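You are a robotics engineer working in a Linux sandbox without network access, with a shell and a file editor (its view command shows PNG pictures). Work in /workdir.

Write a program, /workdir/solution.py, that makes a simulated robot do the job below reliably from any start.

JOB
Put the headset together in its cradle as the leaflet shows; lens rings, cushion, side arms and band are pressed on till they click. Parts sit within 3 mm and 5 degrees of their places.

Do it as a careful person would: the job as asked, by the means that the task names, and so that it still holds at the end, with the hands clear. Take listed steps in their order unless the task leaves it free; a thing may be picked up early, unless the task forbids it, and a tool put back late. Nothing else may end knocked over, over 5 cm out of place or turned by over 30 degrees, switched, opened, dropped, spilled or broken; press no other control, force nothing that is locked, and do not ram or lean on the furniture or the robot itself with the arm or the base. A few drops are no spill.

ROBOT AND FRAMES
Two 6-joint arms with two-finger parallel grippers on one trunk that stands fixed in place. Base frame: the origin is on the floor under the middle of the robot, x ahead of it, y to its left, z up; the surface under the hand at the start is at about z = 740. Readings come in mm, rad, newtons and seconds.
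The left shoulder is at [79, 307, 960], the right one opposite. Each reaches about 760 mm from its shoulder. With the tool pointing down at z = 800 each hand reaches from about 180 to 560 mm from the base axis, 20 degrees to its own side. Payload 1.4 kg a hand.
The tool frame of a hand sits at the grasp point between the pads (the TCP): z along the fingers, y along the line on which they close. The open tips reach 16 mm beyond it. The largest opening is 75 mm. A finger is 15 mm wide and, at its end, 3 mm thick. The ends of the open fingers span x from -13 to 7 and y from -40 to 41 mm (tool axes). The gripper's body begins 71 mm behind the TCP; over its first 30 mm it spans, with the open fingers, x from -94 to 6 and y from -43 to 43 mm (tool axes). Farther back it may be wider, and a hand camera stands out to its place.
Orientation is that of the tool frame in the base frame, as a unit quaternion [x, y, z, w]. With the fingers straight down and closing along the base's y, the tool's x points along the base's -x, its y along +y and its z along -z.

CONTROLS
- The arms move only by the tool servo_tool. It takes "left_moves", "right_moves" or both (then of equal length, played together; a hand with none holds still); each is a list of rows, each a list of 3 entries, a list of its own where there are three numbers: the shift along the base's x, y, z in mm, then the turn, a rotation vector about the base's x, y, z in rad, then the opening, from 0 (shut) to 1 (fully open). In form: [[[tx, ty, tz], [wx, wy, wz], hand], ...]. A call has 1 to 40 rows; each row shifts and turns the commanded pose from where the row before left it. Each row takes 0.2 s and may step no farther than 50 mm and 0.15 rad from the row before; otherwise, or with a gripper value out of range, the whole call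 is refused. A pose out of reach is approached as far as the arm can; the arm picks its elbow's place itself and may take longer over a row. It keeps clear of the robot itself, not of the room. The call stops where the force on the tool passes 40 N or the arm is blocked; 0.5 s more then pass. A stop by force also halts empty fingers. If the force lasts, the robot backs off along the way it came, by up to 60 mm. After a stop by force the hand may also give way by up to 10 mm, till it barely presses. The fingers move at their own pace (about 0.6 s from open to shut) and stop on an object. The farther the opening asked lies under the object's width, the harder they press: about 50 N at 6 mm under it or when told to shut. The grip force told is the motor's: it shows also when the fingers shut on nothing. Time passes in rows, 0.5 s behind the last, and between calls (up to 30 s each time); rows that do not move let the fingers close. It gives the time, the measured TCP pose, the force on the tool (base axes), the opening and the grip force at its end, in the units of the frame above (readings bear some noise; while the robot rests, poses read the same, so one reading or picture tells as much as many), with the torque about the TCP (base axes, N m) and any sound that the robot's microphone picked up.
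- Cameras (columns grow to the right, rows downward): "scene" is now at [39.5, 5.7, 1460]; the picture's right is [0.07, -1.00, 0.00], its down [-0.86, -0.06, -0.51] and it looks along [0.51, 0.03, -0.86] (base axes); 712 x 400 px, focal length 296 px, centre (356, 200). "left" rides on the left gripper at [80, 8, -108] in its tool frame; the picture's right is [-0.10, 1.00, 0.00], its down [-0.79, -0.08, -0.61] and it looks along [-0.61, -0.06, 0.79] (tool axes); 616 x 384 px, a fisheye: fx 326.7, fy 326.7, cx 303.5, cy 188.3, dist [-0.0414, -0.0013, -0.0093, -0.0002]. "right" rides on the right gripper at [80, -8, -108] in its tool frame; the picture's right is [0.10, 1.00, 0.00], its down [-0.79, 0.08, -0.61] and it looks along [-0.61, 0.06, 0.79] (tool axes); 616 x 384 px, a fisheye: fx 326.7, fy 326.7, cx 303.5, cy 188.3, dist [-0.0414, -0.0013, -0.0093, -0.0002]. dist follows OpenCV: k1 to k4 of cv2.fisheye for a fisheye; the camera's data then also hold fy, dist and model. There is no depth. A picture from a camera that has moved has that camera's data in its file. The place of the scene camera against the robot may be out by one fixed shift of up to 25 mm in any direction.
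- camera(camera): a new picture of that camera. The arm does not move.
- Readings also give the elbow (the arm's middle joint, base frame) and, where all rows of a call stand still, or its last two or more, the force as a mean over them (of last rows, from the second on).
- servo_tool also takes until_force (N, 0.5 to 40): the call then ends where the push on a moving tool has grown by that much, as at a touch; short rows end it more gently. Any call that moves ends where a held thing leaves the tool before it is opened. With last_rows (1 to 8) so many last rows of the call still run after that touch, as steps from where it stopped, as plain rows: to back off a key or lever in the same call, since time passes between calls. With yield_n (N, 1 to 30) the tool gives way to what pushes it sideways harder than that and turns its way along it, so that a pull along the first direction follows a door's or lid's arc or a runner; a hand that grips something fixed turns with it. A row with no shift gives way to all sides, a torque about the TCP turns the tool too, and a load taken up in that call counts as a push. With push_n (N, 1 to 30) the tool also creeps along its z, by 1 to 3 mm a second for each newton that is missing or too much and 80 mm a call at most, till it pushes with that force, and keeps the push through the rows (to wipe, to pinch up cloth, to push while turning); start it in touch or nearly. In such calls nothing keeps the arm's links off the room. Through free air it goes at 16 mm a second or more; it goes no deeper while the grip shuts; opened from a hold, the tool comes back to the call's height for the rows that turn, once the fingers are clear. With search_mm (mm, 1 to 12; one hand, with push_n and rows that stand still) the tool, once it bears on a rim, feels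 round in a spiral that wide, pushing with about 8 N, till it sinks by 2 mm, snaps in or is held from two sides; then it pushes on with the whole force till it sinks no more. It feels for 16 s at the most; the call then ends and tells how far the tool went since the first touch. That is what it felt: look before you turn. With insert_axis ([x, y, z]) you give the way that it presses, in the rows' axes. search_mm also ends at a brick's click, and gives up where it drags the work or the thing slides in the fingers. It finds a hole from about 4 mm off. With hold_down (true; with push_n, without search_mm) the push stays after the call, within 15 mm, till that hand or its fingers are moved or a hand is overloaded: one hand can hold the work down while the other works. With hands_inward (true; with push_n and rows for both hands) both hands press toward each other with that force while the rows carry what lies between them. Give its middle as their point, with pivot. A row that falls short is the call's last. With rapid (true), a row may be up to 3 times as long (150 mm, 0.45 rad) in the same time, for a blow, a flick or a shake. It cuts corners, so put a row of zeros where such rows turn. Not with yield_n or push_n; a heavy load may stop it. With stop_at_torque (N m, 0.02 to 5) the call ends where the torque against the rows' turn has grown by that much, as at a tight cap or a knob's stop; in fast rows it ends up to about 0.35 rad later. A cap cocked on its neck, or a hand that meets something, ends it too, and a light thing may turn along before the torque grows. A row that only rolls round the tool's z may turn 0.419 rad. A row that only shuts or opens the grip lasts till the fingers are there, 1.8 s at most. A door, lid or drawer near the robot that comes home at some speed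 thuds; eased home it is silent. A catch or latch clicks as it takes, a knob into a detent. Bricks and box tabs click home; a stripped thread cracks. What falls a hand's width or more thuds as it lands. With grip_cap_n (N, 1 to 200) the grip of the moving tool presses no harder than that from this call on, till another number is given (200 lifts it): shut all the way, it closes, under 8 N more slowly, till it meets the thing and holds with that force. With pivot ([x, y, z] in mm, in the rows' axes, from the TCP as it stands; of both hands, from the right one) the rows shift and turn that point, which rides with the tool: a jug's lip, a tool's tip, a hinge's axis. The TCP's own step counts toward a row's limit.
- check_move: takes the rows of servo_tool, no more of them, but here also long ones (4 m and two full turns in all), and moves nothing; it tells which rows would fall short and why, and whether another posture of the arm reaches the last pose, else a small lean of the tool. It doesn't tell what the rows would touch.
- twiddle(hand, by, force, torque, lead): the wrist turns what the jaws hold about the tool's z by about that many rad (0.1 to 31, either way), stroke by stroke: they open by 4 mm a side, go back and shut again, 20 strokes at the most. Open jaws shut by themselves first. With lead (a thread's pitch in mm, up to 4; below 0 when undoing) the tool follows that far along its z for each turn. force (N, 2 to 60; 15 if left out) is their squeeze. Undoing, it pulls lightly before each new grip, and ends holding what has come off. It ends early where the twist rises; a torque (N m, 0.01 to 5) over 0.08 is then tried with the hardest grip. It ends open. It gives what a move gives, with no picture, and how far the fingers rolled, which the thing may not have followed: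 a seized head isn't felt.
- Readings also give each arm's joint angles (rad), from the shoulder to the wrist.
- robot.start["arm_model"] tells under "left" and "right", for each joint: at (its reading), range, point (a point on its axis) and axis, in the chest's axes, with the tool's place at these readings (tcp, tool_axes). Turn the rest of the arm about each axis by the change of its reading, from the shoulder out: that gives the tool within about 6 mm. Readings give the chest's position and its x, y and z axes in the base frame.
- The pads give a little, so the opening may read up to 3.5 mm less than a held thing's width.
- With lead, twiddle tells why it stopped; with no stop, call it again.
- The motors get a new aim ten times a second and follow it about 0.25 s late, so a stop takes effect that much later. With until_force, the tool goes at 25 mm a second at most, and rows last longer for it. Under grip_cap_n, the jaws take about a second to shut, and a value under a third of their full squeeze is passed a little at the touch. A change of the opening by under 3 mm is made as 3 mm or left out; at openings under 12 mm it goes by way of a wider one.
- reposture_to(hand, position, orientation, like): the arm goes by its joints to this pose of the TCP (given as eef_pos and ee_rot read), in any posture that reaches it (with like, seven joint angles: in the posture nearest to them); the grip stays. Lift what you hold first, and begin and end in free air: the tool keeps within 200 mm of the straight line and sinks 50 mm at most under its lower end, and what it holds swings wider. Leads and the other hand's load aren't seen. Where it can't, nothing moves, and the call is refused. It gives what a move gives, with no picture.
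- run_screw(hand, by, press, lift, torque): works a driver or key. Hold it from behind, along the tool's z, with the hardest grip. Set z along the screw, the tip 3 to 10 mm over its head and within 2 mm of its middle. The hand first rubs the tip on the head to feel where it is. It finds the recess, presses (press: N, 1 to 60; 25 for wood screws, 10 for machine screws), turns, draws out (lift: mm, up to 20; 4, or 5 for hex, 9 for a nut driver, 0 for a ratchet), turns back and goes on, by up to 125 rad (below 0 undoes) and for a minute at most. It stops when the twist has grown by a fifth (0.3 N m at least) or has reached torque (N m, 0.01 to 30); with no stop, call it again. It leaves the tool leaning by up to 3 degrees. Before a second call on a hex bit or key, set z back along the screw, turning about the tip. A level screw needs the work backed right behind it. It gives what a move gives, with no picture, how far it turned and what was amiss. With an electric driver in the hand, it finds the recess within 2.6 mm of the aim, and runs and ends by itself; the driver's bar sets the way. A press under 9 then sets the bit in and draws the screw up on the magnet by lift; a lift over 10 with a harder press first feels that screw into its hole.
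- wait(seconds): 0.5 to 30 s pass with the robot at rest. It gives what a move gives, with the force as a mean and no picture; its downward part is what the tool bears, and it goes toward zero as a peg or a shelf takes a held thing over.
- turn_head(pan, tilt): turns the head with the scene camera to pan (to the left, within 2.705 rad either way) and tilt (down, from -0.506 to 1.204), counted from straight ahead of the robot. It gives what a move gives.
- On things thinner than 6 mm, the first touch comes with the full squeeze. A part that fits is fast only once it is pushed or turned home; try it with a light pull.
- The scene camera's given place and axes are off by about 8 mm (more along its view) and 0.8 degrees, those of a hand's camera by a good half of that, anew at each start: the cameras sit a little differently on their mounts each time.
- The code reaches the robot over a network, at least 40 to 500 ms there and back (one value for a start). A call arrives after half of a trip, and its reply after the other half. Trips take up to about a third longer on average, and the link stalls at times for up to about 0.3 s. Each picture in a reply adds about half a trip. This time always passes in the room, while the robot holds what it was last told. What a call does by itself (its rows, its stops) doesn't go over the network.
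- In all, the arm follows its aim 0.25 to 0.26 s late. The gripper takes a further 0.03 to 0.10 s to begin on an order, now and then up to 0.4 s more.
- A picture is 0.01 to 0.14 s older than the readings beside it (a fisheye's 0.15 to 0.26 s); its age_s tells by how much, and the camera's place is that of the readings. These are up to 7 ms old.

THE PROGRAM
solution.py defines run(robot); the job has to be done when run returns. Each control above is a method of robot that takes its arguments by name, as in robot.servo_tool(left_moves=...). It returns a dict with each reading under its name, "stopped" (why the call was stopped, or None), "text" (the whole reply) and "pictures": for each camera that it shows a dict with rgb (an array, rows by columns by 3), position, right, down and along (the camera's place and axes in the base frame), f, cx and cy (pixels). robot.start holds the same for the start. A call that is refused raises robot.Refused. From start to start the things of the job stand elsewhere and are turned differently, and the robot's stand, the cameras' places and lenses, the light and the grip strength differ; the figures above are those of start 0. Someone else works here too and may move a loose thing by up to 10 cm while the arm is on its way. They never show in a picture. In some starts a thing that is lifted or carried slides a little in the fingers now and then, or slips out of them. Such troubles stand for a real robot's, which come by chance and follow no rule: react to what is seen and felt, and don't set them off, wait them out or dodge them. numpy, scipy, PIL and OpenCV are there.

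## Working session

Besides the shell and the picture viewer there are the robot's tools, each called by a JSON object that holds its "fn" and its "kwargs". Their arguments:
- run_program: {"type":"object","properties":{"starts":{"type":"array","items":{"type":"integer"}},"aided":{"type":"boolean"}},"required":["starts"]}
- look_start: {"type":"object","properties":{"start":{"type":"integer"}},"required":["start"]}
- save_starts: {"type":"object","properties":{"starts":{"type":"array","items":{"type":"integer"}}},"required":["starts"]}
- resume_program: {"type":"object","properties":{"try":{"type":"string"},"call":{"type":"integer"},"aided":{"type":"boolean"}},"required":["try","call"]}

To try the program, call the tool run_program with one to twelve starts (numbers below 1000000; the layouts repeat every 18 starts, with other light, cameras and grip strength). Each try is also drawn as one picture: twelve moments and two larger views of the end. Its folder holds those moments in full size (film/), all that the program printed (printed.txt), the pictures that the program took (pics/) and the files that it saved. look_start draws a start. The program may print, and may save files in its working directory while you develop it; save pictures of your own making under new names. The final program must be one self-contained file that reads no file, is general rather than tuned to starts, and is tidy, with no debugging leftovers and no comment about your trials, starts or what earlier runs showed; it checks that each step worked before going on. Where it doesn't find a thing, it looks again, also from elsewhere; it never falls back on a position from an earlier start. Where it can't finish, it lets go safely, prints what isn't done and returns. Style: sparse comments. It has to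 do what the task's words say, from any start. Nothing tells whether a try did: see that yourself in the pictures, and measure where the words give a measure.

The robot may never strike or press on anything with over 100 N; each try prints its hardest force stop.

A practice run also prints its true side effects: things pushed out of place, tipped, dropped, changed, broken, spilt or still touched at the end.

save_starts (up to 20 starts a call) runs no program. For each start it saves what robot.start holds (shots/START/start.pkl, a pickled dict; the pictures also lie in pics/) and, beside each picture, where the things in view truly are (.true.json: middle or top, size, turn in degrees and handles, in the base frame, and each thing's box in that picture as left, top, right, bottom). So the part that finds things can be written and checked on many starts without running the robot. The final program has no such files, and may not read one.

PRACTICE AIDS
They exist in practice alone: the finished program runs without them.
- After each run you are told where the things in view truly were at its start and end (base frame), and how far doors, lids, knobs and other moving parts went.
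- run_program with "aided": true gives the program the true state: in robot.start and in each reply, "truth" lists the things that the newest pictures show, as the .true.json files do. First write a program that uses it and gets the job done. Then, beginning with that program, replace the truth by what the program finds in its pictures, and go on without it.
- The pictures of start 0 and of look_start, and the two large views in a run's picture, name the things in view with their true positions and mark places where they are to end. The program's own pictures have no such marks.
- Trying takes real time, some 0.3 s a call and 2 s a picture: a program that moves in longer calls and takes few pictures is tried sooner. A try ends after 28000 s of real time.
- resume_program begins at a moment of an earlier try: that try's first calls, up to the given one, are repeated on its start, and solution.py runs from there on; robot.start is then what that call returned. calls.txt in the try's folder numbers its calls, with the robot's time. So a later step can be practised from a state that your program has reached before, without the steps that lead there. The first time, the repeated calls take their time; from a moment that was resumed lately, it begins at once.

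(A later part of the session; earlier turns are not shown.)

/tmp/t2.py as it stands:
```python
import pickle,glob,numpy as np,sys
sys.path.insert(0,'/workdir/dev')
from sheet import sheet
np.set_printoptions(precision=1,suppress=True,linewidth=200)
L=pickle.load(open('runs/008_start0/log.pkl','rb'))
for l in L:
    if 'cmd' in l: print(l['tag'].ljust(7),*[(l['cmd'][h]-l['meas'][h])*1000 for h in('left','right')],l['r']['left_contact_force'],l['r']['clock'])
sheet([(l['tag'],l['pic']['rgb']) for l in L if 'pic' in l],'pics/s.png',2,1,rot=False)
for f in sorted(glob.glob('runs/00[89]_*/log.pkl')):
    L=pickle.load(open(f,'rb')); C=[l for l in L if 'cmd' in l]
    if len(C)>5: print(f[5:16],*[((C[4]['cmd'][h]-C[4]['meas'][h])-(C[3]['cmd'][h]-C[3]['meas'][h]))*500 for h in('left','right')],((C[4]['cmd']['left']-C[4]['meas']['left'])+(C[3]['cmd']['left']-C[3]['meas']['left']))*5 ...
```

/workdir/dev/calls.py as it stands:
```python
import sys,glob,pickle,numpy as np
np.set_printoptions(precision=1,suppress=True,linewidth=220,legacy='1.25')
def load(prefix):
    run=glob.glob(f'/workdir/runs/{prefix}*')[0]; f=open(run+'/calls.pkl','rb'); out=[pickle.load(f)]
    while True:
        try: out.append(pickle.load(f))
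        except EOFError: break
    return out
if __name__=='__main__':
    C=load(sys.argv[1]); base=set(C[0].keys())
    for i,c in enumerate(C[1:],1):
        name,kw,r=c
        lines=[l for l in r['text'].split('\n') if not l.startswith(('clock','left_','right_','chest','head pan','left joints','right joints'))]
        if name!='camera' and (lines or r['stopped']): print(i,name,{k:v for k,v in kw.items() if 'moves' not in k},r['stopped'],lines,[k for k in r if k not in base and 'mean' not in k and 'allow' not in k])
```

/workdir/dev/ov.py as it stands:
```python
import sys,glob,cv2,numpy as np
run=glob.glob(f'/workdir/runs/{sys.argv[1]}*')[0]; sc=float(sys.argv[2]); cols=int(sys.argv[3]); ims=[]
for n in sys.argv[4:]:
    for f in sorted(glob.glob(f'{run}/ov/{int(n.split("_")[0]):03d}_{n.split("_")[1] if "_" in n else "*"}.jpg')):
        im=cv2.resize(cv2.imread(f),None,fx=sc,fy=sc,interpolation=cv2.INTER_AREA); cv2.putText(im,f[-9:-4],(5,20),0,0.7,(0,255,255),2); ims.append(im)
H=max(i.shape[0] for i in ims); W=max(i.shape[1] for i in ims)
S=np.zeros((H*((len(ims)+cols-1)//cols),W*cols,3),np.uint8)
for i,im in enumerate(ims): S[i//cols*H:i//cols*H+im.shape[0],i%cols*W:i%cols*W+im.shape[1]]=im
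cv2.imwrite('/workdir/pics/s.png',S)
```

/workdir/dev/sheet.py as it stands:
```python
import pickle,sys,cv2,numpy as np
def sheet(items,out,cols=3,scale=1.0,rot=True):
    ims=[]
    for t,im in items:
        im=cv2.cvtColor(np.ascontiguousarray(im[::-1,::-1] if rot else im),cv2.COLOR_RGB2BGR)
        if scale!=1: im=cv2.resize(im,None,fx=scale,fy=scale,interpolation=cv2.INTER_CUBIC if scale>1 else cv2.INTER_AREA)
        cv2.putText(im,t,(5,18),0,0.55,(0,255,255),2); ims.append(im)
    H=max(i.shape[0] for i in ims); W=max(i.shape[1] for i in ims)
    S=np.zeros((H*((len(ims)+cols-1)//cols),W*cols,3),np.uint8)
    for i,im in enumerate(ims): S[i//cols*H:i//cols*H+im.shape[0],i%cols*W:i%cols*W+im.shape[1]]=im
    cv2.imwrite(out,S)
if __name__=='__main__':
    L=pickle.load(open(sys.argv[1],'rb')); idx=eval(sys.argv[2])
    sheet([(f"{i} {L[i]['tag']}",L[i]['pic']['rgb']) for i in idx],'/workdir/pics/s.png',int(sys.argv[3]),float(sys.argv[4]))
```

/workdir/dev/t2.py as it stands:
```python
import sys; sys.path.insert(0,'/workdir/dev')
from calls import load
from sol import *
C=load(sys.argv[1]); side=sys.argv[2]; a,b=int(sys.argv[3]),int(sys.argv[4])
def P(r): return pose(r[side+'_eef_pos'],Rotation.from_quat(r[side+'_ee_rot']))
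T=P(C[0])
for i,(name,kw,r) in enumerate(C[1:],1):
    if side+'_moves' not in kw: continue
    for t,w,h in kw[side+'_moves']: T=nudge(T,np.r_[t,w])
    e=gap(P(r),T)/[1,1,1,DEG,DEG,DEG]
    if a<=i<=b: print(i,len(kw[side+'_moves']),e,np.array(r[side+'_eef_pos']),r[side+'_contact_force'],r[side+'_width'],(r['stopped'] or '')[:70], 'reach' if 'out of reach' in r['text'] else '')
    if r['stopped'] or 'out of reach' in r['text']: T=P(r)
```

```bash
cd /workdir && W=330 ./nv 022_start14 240 'find|lifted|checkpoint|hunt|settle' | head -42 | sed -e 's/{.*}//'; python3 dev/t2.py 022_start14 left 120 165 | cut -c1-100
```

```text
[241] before [-0.3 -0.2 28.7 -0 0.1 -0.1]
[245] study  [0.6 0.4 -0.3 -0.2 -0.7 -0.9] [0.7 -0.3 0 0 -0 -0 ]
[245] seen [0.6 0.3 22.1 -0.3 -0.5 0.7] 0.66/42 0.86/47 blur 1.54 [0.7 0.3 -2.5 -1.3 1.2 -0.5]
[245] lean 15.15 2 [0.6 0.3 22.1 -0.3 -0.5 0.7] [-0.4, 0.0, 0.7]
[248] study  [0.8 0.6 0.2 -0.1 -0.3 -0.2] [0.3 -0.4 0 0 -0 0 ]
[248] seen [1.2 0.4 21.5 -0.5 -1.7 0 ] 0.72/63 0.85/46 blur 1.39 [-0.2 0 0 0.5 -0.5 0.3]
[248] lean 14.72 6 [1.2 0.4 21.5 -0.5 -1.7 0 ] [-1.3, 0.6, 3.2]
[251] study  [2 -0.3 1.6 -0.3 -0.8 0 ] [0.3 -0.2 0 0 0 -0 ]
[251] seen [1.2 0.2 21.1 -0.6 -1.4 0.5] 0.61/46 0.91/45 blur 1.17 [0.2 -0.1 -0.2 -0 0.2 -0.1]
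[251] lean 14.27 10 [1.2 0.2 21.1 -0.6 -1.4 0.5] [-2.8, 1.3, 6.1]
[252] !! left [] stopped in row 15 (left hand): the arm was blocked; the commanded pose is now the measured one 8.10
[254] study  [3.3 -0.5 2.5 -0.7 -1 -1.1] [0.2 -0.1 -0 0 -0 -0 ]
[254] seen [5.1 -1.2 27 -1.6 -1.9 1.8] 0.67/48 0.86/44 blur 1.54 [0.9 0.5 -2.4 -1.6 0.8 -0.5]
[255] -- again
[260] study  [-0.1 -0.3 -0.2 -0 0 -0.1] [0.1 -0.2 -0.1 0 0 0 ]
[260] seen [-0.4 -0.6 28.1 0.3 0.5 -0.1] 0.70/46 0.86/49 blur 1.22 [-0.5 0.3 1.3 -0.2 0 0.1]
[260] before [-0.4 -0.6 28.1 0.3 0.5 -0.1]
[264] study  [1.1 0.8 0 -0.1 -0.2 -0.2] [0.2 -0 -0.1 0 0 -0 ]
[264] seen [4.2 -1.6 23.9 -0.6 -1.5 0.3] 0.65/47 0.88/46 blur 1.26 [-0 0.1 0.2 -0.9 -0.1 -0.4]
[265] -- again
[270] study  [0.2 1.4 -0.4 0 0 0 ] [0.1 -0.2 -0.1 0 -0 0 ]
[270] seen [1.2 1.6 31.1 -0.1 -0.5 -2.9] 0.82/58 0.82/57 blur 0.99 [-0.4 -0.7 1 2.9 -0.5 1 ]
[271] before [-0.7 0.6 27.4 0.1 0.3 0.1]
[275] study  [0.6 -0.1 1 0 -0.3 -0.1] [0.1 -0.2 0.2 0 0.1 -0 ]
[275] seen [2.2 0.7 21.3 -0.1 -1 0.9] 0.63/46 0.80/47 blur 1.09 [0 0 0.1 -0.6 -0.1 -0.3]
[275] lean 14.44 2 [2.2 0.7 21.3 -0.1 -1 0.9] [-4.0, 0.7, 3.3]
[278] study  [1.5 1.3 0.7 -0.1 -0.1 -0.3] [0.1 -0.1 -0.2 0 -0 0 ]
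[278] seen [1.3 0.2 21.4 -0.5 -1.6 -0.3] 0.72/53 0.85/46 blur 1.12 [-0 -0.1 -0.6 0.5 0 0.2]
[278] lean 14.64 6 [1.3 0.2 21.4 -0.5 -1.6 -0.3] [1.5, -0.1, 3.2]
[279] lean 11.50 6 [-1.7 0.6 18.4 0.2 -0.5 0.5] [-0.8, -0.7, 7.4]
[282] study  [1.6 -0.3 1.8 -0.3 -0.6 -0 ] [-0.1 -0.1 0.2 0 0 -0 ]
[282] seen [2.4 0.4 21 0.1 -1 0.8] 0.62/46 0.82/46 blur 1.05 [0.1 0.1 0.2 -0.2 -0.1 -0 ]
[282] lean 14.16 10 [2.4 0.4 21 0.1 -1 0.8] [-8.9, 1.4, 10.9]
[283] !! left [] stopped in row 15 (left hand): the arm was blocked; the commanded pose is now the measured one 8.10
[285] study  [1.3 0.4 0.3 -0.1 0.1 -0.2] [0.2 0 -0.1 -0 -0 0 ]
[285] seen [1.1 0.3 20.7 -0.7 -1.3 0.6] 0.65/53 0.81/44 blur 1.45 [0.3 -0.2 -1.1 0.5 0.4 0.1]
[286] -- again
[289] study  [0 -0.8 0.2 -0 0.1 -0.1] [-0 -0 -0.1 0 -0 -0 ]
[289] seen [0.5 -1.8 33.2 -0.1 0.1 -0.3] 0.71/47 0.85/52 blur 1.14 [0.2 0.1 -0.4 0.1 0.5 0.1]
[293] before [1.3 -1 29.9 0.1 -0.3 -0.2]
[297] study  [0.8 0.2 -0.3 -0 -0.2 -0.2] [0.1 -0.2 -0 0 0 0 ]
[297] seen [3.8 -1 22.6 -0.4 -2.2 0 ] 0.64/47 0.83/46 blur 1.11 [-0.7 -0.1 1.6 -0.1 -1.2 -0.2]
120 1 [-1.  -1.3 -4.6 -1.5 -0.6 -0.6] [600.1 167.5 863.9] [0.2, 0.0, -0.6] 8.1  
121 6 [ -5.9  -0.  -19.   -0.8   1.   -0.4] [601.3 168.6 858.3] [-0.7, -0.8, 1.7] 8.1  
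122 14 [ -5.9  -0.  -18.3  -1.    1.2  -0.7] [601.3 168.6 857.6] [-0.4, 0.0, 0.7] 8.1  
125 14 [-14.3   1.3 -31.7  -0.    4.1  -1.1] [601.2 168.5 856.3] [-1.3, 0.6, 3.2] 8.1  
128 15 [-38.6   6.6 -66.4   1.8  11.2  -1.1] [600.8 168.8 855. ] [-2.8, 1.3, 6.1] 8.1  
131 15 [ -68.6   14.5 -103.3    4.3   19.5   -2. ] [604.  168.6 859. ] [0.6, 0.0, 0.5] 8.1 stopped i
134 1 [ 9.2 -1.5 19.5 -1.2 -3.5  0.1] [604.1 170.  857.6] [-3.1, -0.1, -2.1] 8.1  
135 2 [ 6.6 -0.7 16.7 -1.1 -2.5  0.2] [603.  166.8 861.2] [1.1, -0.3, -2.1] 8.1  
136 1 [ 6.1 -0.  18.1 -1.2 -3.   0.6] [603.9 167.6 861.9] [2.1, -0.9, -1.6] 8.1  
137 1 [ 5.8 -0.8 17.5 -1.1 -3.  -0. ] [604.3 166.6 864.2] [1.4, -0.3, -1.5] 8.1  
140 6 [ 0.5  1.  -3.9 -0.6 -0.4  0.4] [604.8 167.  859. ] [0.2, -0.8, 1.5] 8.1  
141 14 [ 0.4  1.2 -4.1 -0.1  0.   0.7] [604.9 166.8 859.2] [1.2, -0.3, 1.2] 8.1  
144 2 [ 7.  -2.2 16.3 -0.9 -2.5  0.4] [605.4 168.8 866.6] [1.6, -0.7, -2.4] 8.1  
145 1 [ 8.  -3.4 17.6 -0.6 -2.9  0.3] [601.7 169.2 865.6] [0.5, -0.1, -1.1] 8.1  
146 1 [ 6.  -2.5  4.7 -0.7 -1.8  0.3] [604.7 168.2 868.9] [-2.7, 1.6, 1.0] 8.1  
147 1 [ 1.3 -0.9 -1.3 -0.6 -0.7  0.5] [603.3 168.3 866.4] [0.1, 0.0, 0.8] 8.1  
150 1 [ 5.3 -2.9  4.6 -0.8 -1.5  0.5] [602.2 166.9 863. ] [-3.8, 3.0, 0.4] 8.1  
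151 5 [ 1.4 -0.9 -2.7 -0.7 -1.2  0.2] [603.6 166.6 856.8] [-0.5, 0.9, 2.2] 8.1  
152 14 [ 1.6 -1.7 -2.3 -0.6 -0.6  0.1] [603.4 167.4 856.4] [-4.0, 0.7, 3.3] 8.1  
155 14 [-10.6  -1.2 -16.8   0.5   3.2  -0.3] [601.4 166.9 856. ] [1.5, -0.1, 3.2] 8.1  
158 15 [-30.8   6.4 -52.1   2.1   9.5  -0.4] [601.6 166.8 854.8] [-0.8, -0.7, 7.4] 8.1  
159 14 [-28.3   5.9 -55.3   1.8   9.1  -0.6] [602.9 167.8 854.6] [-8.9, 1.4, 10.9] 8.1  
162 15 [-61.1  11.9 -86.    4.6  18.   -1.6] [602.5 168.  855.8] [-0.6, 0.7, 1.3] 8.1 stopped in row
165 2 [ 6.3 -0.4 15.6 -0.9 -2.4  0.4] [604.8 167.5 866.4] [0.1, 0.1, -1.8] 8.1  
```

```bash
cd /workdir && python3 dev/ov.py 022_start14 0.7 2 251 282
```

```text
(no output)
```

View /workdir/pics/s.png

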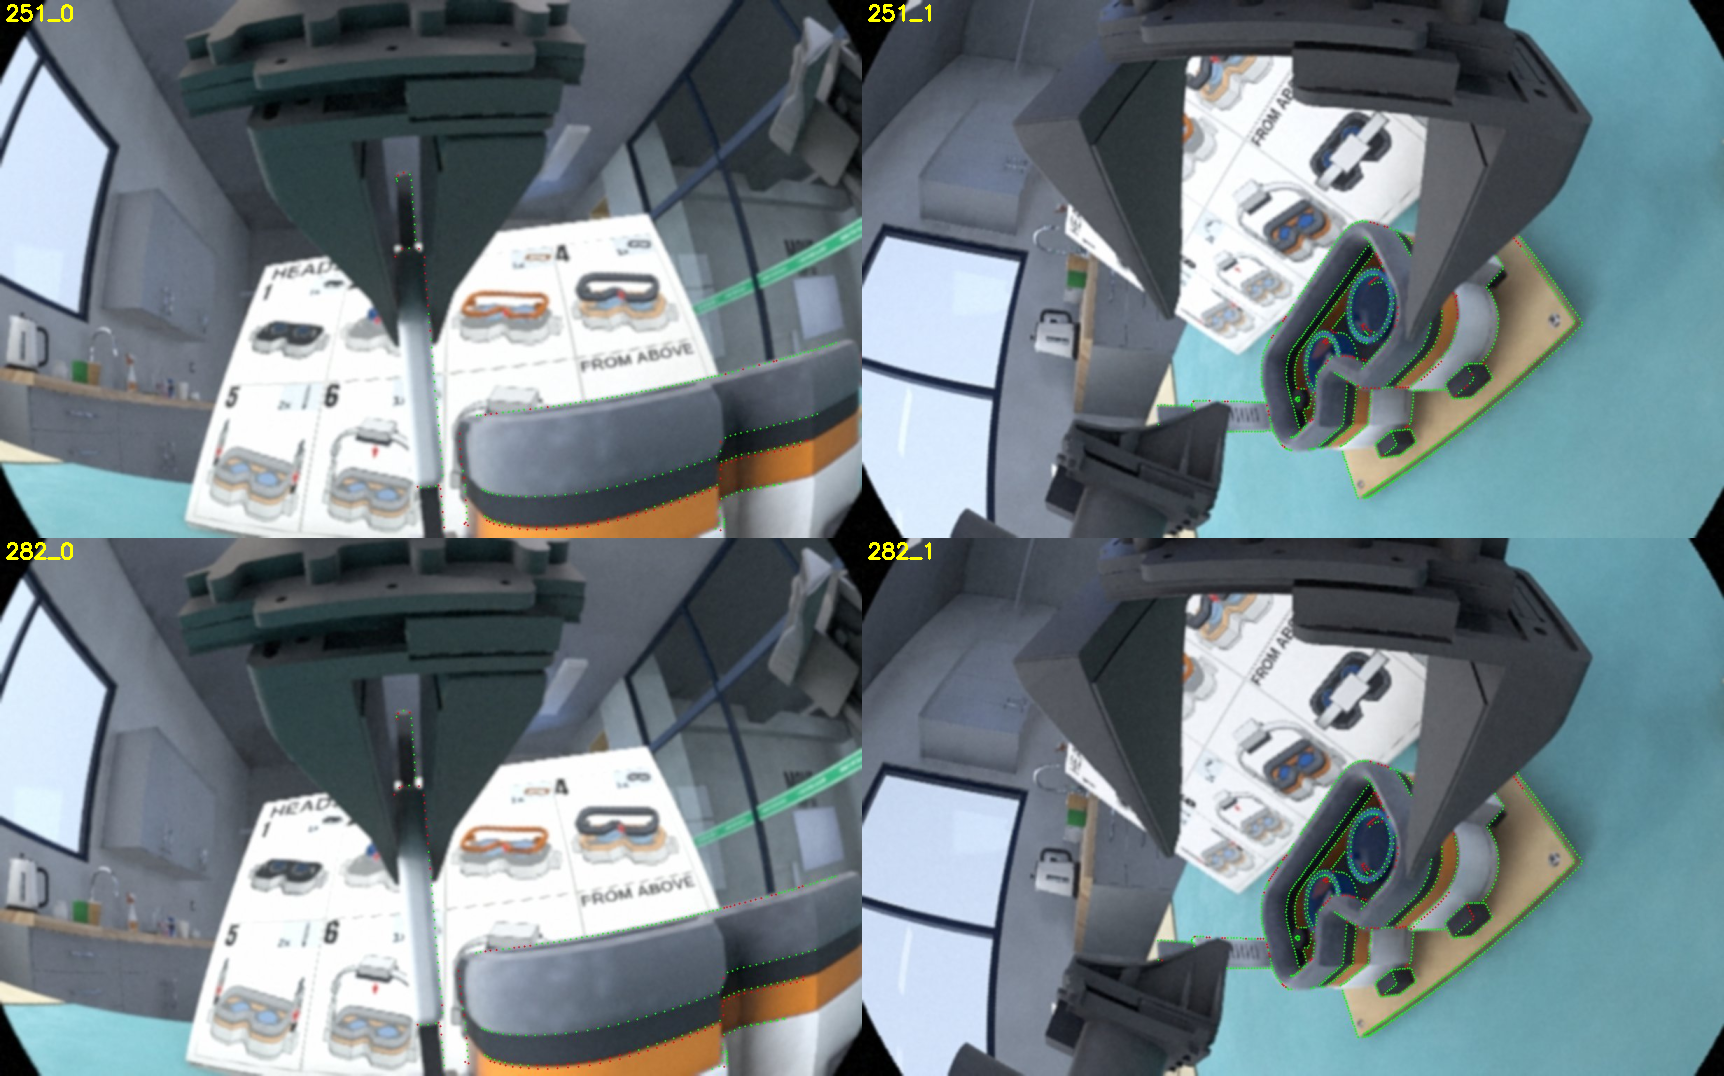

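```bash
cd /workdir && cat dev/restudy.py; python3 - <<'E'
import cv2,numpy as np
ims=[cv2.imread(f'/workdir/runs/022_start14/ov/{n}_0.jpg')[180:768,500:720] for n in (187,190,193,211,251,372,388)]
cv2.imwrite('/workdir/pics/s.png',cv2.resize(np.hstack(ims),None,fx=1.25,fy=1.25,interpolation=cv2.INTER_CUBIC))
E
sed -n 95,260p src/c_vision.py
```

```text
# restudy.py RUN call... : run the present study on dumped moments
import sys,glob; sys.path.insert(0,'/workdir/dev')
from runner import *
run=glob.glob(f'/workdir/runs/{sys.argv[1]}*')[0]; os.chdir(run)
for c in map(int,sys.argv[2:]):
    job,name,a,k=load(f'st/{c:03d}.pkl'); STATE['n']=c; t=time.time()
    arm=a[1][0]; part=arm.held; b=part and part.local
    fit=job.study(*a,**k)
    if part: note('  =>',part.kind.name,gap(job.visor.pose,part.pose)/[1,1,1,DEG,DEG,DEG],'in hand',gap(b,part.local)/[1,1,1,DEG,DEG,DEG],'blur',fit.blur(part,HANDLING[part.kind].guides,job.visor),f'{time.time()-t:.1f}s')

    def __init__(self, picture, body, scene):
        self.picture, self.body = picture, body
        mesh, T, origin = body.mesh, body.pose, picture.eye.pose[:3, 3]
        sight = apply(inv(T), origin) - mesh.P
        left, right = ((mesh.N[side] * sight).sum(1) > 0 for side in (mesh.left, mesh.right))
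        index = np.flatnonzero((left != right) | (left & mesh.sharp))
        P = apply(T, mesh.P[index])
        uv = picture.project(P)
        along, distance = picture.project(P + mesh.D[index] @ T[:3, :3].T) - uv, norm(P - origin)
        keep = picture.inside(uv) & (norm(along) * distance > 0.3 * picture.f)
        keep &= (P - origin) @ picture.eye.pose[:3, 2] > np.maximum(20, 0.6 * distance * (picture.k is not None))
        index, uv, distance, along = index[keep], uv[keep], distance[keep], unit(along[keep])
        across = np.c_[-along[:, 1], along[:, 0]]
        rays = picture.rays(uv + np.array([-0.3, 0.3, -1.6, 1.6])[:, None, None] * across)
        depth, owner, face = (x.reshape(4, -1) for x in cast(origin, rays.reshape(-1, 3), scene))
        paint, light = np.zeros(depth.shape, int), np.ones(depth.shape)
        for k in np.unique(owner[owner >= 0]):
            other, faces = scene[k], face[owner == k]
            paint[owner == k] = other.mesh.paint[faces]
            light[owner == k] = 0.75 + 0.25 * other.mesh.N[faces] @ other.pose[2, :3]
        colour = PAINT_RGB[paint] * light[..., None]
        step = colour[1] - colour[0]
        seen = (depth[:2].max(0) > distance - 0.6) & (depth[:2].min(0) > distance * (1 - 4 / picture.f) - 1.5)
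        own = owner[:2] == scene.index(body)
        seen &= own.any(0) & (norm(step) > 14)
        seen &= norm(colour[3] - colour[2] - step) < 0.5 * norm(step)
        self.points, self.across, self.step = mesh.P[index[seen]], across[seen], step[seen]
        self.open = (owner[:2] < 0).any(0)[seen]
        self.outward = (own[0] * 1. - own[1])[seen]
        self.density = np.minimum(1, picture.f / distance[seen])
        unshaded = norm(PAINT_RGB[paint[1]] - PAINT_RGB[paint[0]])[seen]
        self.contrast = np.minimum(1, np.minimum(norm(self.step), unshaded + 20) / 70)

    def only(self, keep):
        for name in ('points', 'across', 'step', 'open', 'outward', 'density', 'contrast'):
            setattr(self, name, getattr(self, name)[keep])
        return self

    def measure(self, uv, reach):
        """How far across each point the picture's edge lies, and how clear it is."""
        t = np.arange(-reach - 1, reach + 1.01, 0.5)
        along = np.c_[self.across[:, 1], -self.across[:, 0]]
        lines = [(uv[:, None] + t[:, None] * self.across[:, None] + k * along[:, None]).astype(np.float32)
                 for k in (-1, 0, 1)]
        profile = sum(cv2.remap(self.picture.image, line, None, cv2.INTER_CUBIC, borderMode=cv2.BORDER_REPLICATE)
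                      for line in lines) / 3
        change, t = profile[:, 2:] - profile[:, :-2], t[1:-1]
        g = np.einsum('ntc,nc->nt', change, unit(self.step))
        g = np.where(self.open[:, None], np.maximum(g, 0.5 * norm(change)), g)
        peak = (g[:, 1:-1] >= g[:, :-2]) & (g[:, 1:-1] > g[:, 2:])
        merit = peak * np.minimum(g[:, 1:-1], 0.3 * norm(self.step)[:, None]) * np.exp(-(t[1:-1] / reach) ** 2)
        j = merit.argmax(1) + 1
        a, b, c = (g[np.arange(len(j)), j + k] for k in (-1, 0, 1))
        offset = t[j] + 0.25 * (a - c) / np.minimum(a - 2 * b + c, -1e-6)
        return np.clip(offset, -reach, reach), np.clip((b - 2) / 10, 0, 1) * (merit.max(1) > 0)

    def tally(self):
        if not len(self.points):
            return 0, 0
        offset, weight = self.measure(self.picture.project(apply(self.body.pose, self.points)), 2)
        return self.contrast @ ((np.abs(offset) < 1) * np.minimum(1, 2 * weight)), self.contrast.sum()

    def levers(self, bodies):
        """Where the points show, and how they move across their edges with the pose of each of these bodies."""
        P = apply(self.body.pose, self.points)
        uv, slopes = self.picture.slopes(P)
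        a = np.einsum('ni,nij->nj', self.across, slopes)
        seen, seeing = self.body.chain(), self.picture.eye.chain()
        return uv, np.hstack([((b in seen) - (b in seeing)) * np.c_[a, np.cross(P - b.pose[:3, 3], a)] for b in bodies])


def support(outlines):
    """The share of the edge points that the pictures bear out, and their number; faint edges count less."""
    found, count = np.sum([(0, 0)] + [o.tally() for o in outlines], 0)
    return found / max(count, 1), count


def jiggle(outlines, body, covariance, start):
    """Tries poses of one body all over its range of doubt, and keeps the one whose edges match best."""
    outlines = [o for o in outlines if len(o.points)]
    rng, root, best = np.random.default_rng(0), np.linalg.cholesky(covariance), np.zeros(6)
    for blur, scale in ((4, 1.3), (2.5, 0.5), (1.5, 0.2)):
        tries = np.vstack([best, best + scale * rng.normal(size=(900, 6))])
        body.pose = start
        moves = nudge(start, tries @ root.T) @ inv(start)
        merit = -0.002 * (tries ** 2).sum(1)
        for o in outlines:
            k = slice(None, None, len(o.points) // 150 + 1)
            P = apply(o.body.pose, o.points[k])
            pixel = o.picture.pixel(o.picture.project(apply(moves if body in o.body.chain() else inv(moves), P)))
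            image = cv2.GaussianBlur(o.picture.image, (0, 0), blur)
            change = sum(np.gradient(image, axis=1 - i)[pixel] * o.across[k, i, None] for i in (0, 1))
            match = (change * o.step[k]).sum(-1) / norm(o.step[k]) ** 2 * 2.5 * blur
            merit += np.clip(match, -0.5, 0.7).mean(1) * len(o.points) / sum(len(x.points) for x in outlines)
        best = tries[merit.argmax()]
    body.pose = nudge(start, root @ best)


class Fit:
    """Moves the bodies in doubt (body: covariance) till the outlines lie on the edges in the pictures."""

    def __init__(self, doubt, start=None):
        self.bodies = sorted(doubt, key=lambda b: len(b.chain()))
        self.prior = [Body(None, start[b] if start else b.local, b.parent) for b in self.bodies]
        self.belief = block_diag(*[inv(doubt[b]) for b in self.bodies])
        self.evidence, self.outlines = 0 * self.belief, []

    def refine(self, outlines, reaches):
        for reach in reaches:
            self.evidence, pull = 0 * self.belief, np.zeros(len(self.belief))
            for o in outlines:
                if len(o.points):
                    uv, J = o.levers(self.bodies)
                    offset, weight = o.measure(uv, reach)
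                    weight = weight * o.density / (1 + (offset / (0.3 * reach)) ** 2) / (0.4 * reach) ** 2
                    # Blur and shade may swell or shrink a whole outline, which says nothing about its pose.
                    swell = weight * o.outward
                    weighted = J.T * weight - np.outer(J.T @ swell, swell) / (swell @ o.outward + 8)
                    self.evidence += weighted @ J
                    pull += weighted @ offset
            off = np.concatenate([gap(p.pose, b.pose) for p, b in zip(self.prior, self.bodies)])
            step = np.linalg.solve(self.evidence + self.belief, pull - self.belief @ off)
            for b, e in zip(self.bodies, step.reshape(-1, 6)):
                b.pose = nudge(b.pose, e)

    def foresee(self, outlines):
        """The evidence that these outlines would give."""
        levers = [o.levers(self.bodies)[1] * (o.contrast * o.density ** 0.5)[:, None] for o in outlines if len(o.points)]
        return sum((J.T @ J / (1 + len(J) / 100) for J in levers), 0 * self.belief)

    def support(self, bodies, pictures=None):
        return support([o for o in self.outlines if o.body in bodies and (pictures is None or o.picture in pictures)])

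    def block(self, matrix, body):
        i = 6 * self.bodies.index(body)
        return matrix[i:i + 6, i:i + 6]

    def doubt(self, body):
        return self.block(inv(self.evidence / 4 + self.belief), body)

    def blur(self, body, points, against):
        """How far (mm) these points of a body may be from where they seem, measured from another body."""
        worst, covariance = 0, inv(self.evidence / 4 + self.belief)
        for P in apply(body.pose, points):
            J = np.hstack([((b in body.chain()) - (b in against.chain())) *
                           np.c_[np.eye(3), np.cross(P - b.pose[:3, 3], np.eye(3))] for b in self.bodies])
            worst = max(worst, np.trace(J @ covariance @ J.T))
        return np.sqrt(worst)

    def lesson(self, body):
        """What the pictures alone say about one body: their weight, and their pull away from its present pose."""
        belief = self.block(self.belief, body)
        weight = inv(self.block(inv(self.evidence + self.belief), body)) - belief
        return weight, belief @ gap(self.prior[self.bodies.index(body)].pose, body.pose)


def align(pictures, targets, scene, doubt, hunts=()):
    """Fits the targets' outlines. A hunt names a body to seek within a wider doubt if some things fit some pictures badly."""
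    start = {b: b.local for b in doubt}

    def attempt(doubt):
        fit = Fit(doubt, start)
        fit.refine([Outline(p, b, scene) for p in pictures for b in targets], (7, 5, 4))
        fit.outlines = [Outline(p, b, scene) for p in pictures for b in targets]
        for least in (0.3, 0.5):
```

View /workdir/pics/s.png

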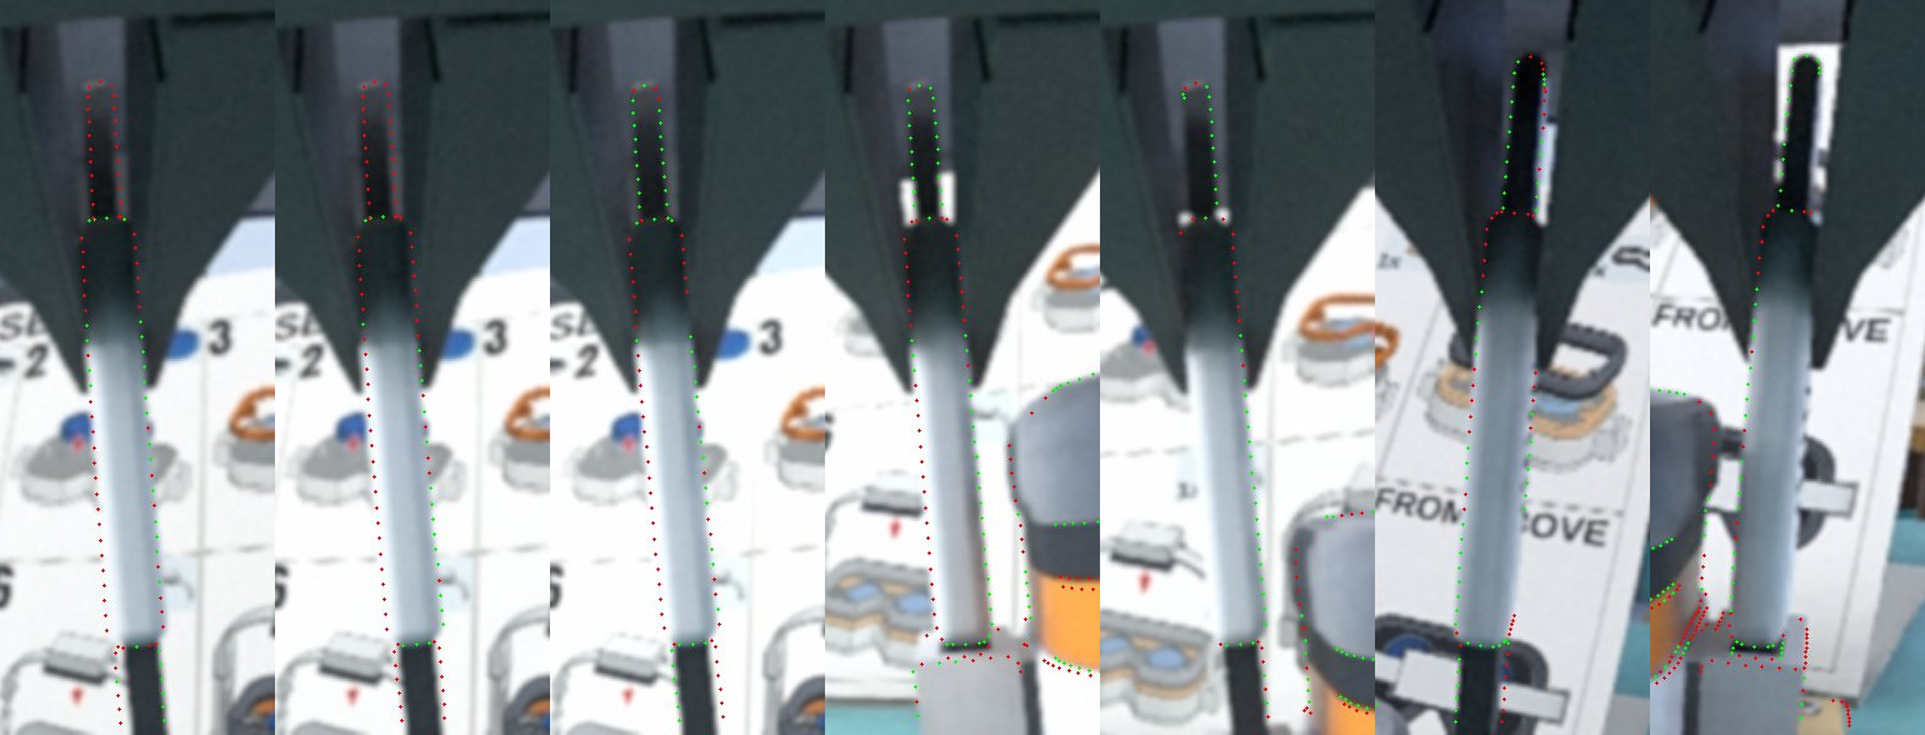

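```bash
cd /workdir && W=200 ./nv 022_start14 414 'find|lifted|checkpoint|hunt' | sed -e 's/{.*}//' | head -40; sed -n 260,338p src/c_vision.py; python3 dev/ov.py 022_start14 0.6 2 419 $(ls runs/022_start14/ov | tail -3 | cut -c1-3 | sort -u | tail -2)
```

```text
[414] settle [0.6 0.1 -1.3] [0.4 11.7 -10.3 -1.8 2.2 0.5]
[414] at grasp [-0.6 -0.2 1.3 -0.1 -0 0.1] [-4.1, 0.8, 3.8]
[415] width 38.40 39 [-0.5 -0.7 0.1 0.1 -0 0.1]
[416] binds 14.19 [1.5, -1.2, -3.5]
[418] lookouts 0 [] []
[419] study  [-0.3 0 -4.8 -0.7 0.3 -0.4]
[419] seen [0.6 -9.2 23.8 -3.5 1.2 -0.8] 0.79/126 blur 2.01 [0.8 0.1 0.5 -0.5 0.3 0 ]
[419] settle [-0.6 9.2 20.2] [3.4 -6.5 -0.9 -6.3 0.3 -9.8]
[420] settle [-0.1 7.8 18.2] [5.3 -15.7 -1.1 -11.3 4.3 -18.2]
[421] settle [2.9 -1.7 4.3] [3.1 -16.6 -1.1 -16.4 4.7 -18.2]
[422] settle [1.1 -1.4 -2.7] [2.2 -14.6 -2.7 -14 4.7 -18.2]
[423] settle [0.8 -0.4 0.4] [2.1 -13.8 -3.6 -15.3 4.7 -18.2]
[424] study  [-1.8 1.7 0.3 0 -0 -0 ]
[424] seen [-2.7 2.4 35 -0.1 0.1 0.2] 0.80/127 blur 1.74 [-0 0 0.1 -0 -0.1 0 ]
[424] settle [2.7 -2.4 -2.5] [2.1 -13.8 -3.6 -15.3 4.7 -18.2]
[425] settle [1.2 -3.2 -1.8] [0.8 -13.3 -3.6 -12.7 2.2 -18.2]
[426] settle [2 -1 1.9] [-0.5 -13.3 -3.6 -16.6 2.4 -18.2]
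[427] settle [0.9 -1.8 -1.7] [-1.9 -13.3 -3.6 -14.1 2.4 -18.2]
[428] settle [1.1 -1.8 -1.1] [-3.2 -13.3 -3.6 -12.8 2.4 -18.2]
[428] before [-1.1 1.8 33.6 0.2 -0.1 0.2]
[431] study  [0.2 0.8 0.5 -0.2 -0.1 -0.2]
[431] seen [1.3 0.3 20.3 -0.2 -0.2 -0.1] 0.81/128 blur 1.85 [-0 0 0.2 -0.1 0 -0 ]
[431] lean 13.65 2 [1.3 0.3 20.3 -0.2 -0.2 -0.1] [-2.2, -1.4, -0.1]
[432] lean 0.25 2 [-1.9 -0.5 5.6 -1 1.2 0.6] [-0.2, -0.3, 1.0]
[434] study  [0.9 0.2 2 0.2 -0.4 -0.2]
[434] seen [0.5 0.3 1.4 0 -0.1 0.2] 0.78/122 blur 1.49 [0.1 -0.1 -0.4 0.3 0.1 0.1]
[434] lean 0 21 [0.5 0.3 1.4 0 -0.1 0.2] [-3.4, -1.7, 1.3]
[434] lean 0 0.50 [0.5 0.3 1.4 0 -0.1 0.2] [-3.4, -1.7, 1.3]
[435] heard snap
[436] opened [-0.8 0.1 -0.3 0.3 -0.4 0.5]
[438] end 1172s real, 102s cpu
        for least in (0.3, 0.5):
            fit.refine([o for o in fit.outlines if len(o.points) > 9 and support([o])[0] > least], (3 - (least > 0.4), 2))
        merit = sum((share - 0.4) * np.sqrt(count) for share, count in (support([o]) for o in fit.outlines))
        return merit, fit, doubt, {b: b.local for b in doubt}

    best = attempt(doubt)
    for body, wide, views, things in hunts:
        shares = [best[1].support(things, [p]) for p in views]
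        if any(share < 0.72 and count > 9 for share, count in shares):
            body.local = start[body]
            jiggle([Outline(p, b, scene) for p in views for b in things], body, wide, body.pose)
            other = attempt({**best[2], body: wide})
            note('     hunt', body.kind and body.kind.name, np.round(shares, 2).tolist(), best[0], other[0])
            best = other if other[0] > best[0] + 0.3 else best
            for b, T in best[3].items():
                b.local = T
    return best[1]


def pattern(body, origin, number):
    """Points on a body and round it, as seen from a place, with their tones and weights."""
    ahead = unit(body.middle - origin)
    side = unit(np.cross(ahead, [1, 0.1, 0]))
    axes = np.array([side, np.cross(ahead, side), ahead])
    V = (apply(body.pose, body.mesh.V) - origin) @ axes.T
    flat = V[:, :2] / V[:, 2:]
    pitch = np.sqrt(np.ptp(flat, axis=0).prod() / number)
    grid = np.meshgrid(*[np.arange(x.min() - 1.5 * pitch, x.max() + 2 * pitch, pitch) for x in flat.T], [1.])
    rays = unit(np.stack(grid, -1).reshape(-1, 3) @ axes)
    depth, owner, face = cast(origin, rays, [body])
    hit = owner == 0
    total, count = (cv2.blur(np.where(hit, x, 0.).reshape(grid[0].shape), (3, 3)).ravel() for x in (depth, 1))
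    tone = np.where(hit, PAINT_TONE[body.mesh.paint[face]], 0)
    use = (count > 0.01) & (tone != TONES.index('other'))
    tone = tone[use]
    weight = (tone > 0) / np.sqrt(np.bincount(tone)[tone])
    weight = 0.65 * weight / weight.sum() + 0.35 * (tone == 0) / (tone == 0).sum()
    return origin + rays[use] * np.where(hit[use], depth[use], total[use] / count[use])[:, None], tone, weight


def scan(picture, kind, lie, spots):
    """Matches the tones of a thing lying near any of these spots on the table; gives (merit, pose), best first."""
    maps = picture.tones().copy()
    own = TONES.index(kind.tone)
    maps[0] = (1 + maps[0] - maps[own]) / 2

    def match(P, tone, weight, shifts):
        uv, slopes = picture.slopes(P)
        v, u = picture.pixel(uv[..., None, :] + shifts @ np.swapaxes(slopes, -1, -2))
        return weight @ maps[tone[:, None], v, u]

    def square(half, step):
        return np.stack(np.meshgrid(*[np.arange(-half, half + 1, step)] * 2, [0.]), -1).reshape(-1, 3)

    yaws = np.arange(-135, -44, 10) if kind is LEAFLET else np.arange(0, 360 / (kind.turns if lie[2, 2] > 0.9 else 1), 15)
    turns = turn('z', yaws * DEG)
    P, tone, weight = pattern(Body(kind, lie), 3000 * UP, 100)
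    rough, wide, near = [], square(28, 8), square(10, 2.5)
    for spot in spots:
        place = shift(*spot, TABLE)
        points, chief = apply(place @ turns, P), tone == own
        if match(points[::3, chief], tone[chief], np.ones(chief.sum()) / chief.sum(), wide[::3]).max() > 0.2:
            merit = match(points, tone, weight, wide)
            rough += [(m.max(), shift(wide[m.argmax()]) @ place @ T @ lie) for m, T in zip(merit, turns)]
    fine = []
    for _, T in distinct(rough, 20, 0.4)[:12]:
        for a in (-7, 0, 7) if len(turns) > 1 else (0,):
            body = Body(kind, nudge(T, np.r_[0, 0, 0, 0, 0, a * DEG]))
            merit = match(*pattern(body, picture.eye.pose[:3, 3], 500), near)
            fine.append((merit.max(), shift(near[merit.argmax()]) @ body.pose))
    return distinct(fine, 20, 0.4)


def distinct(found, mm, angle):
    kept = []
    for merit, T in sorted(found, key=lambda x: -x[0])[:200]:
        if all(norm(T[:3, 3] - K[:3, 3]) > mm or norm(gap(T, K)[3:]) > angle for _, K in kept):
            kept.append((merit, T))
    return kept
```

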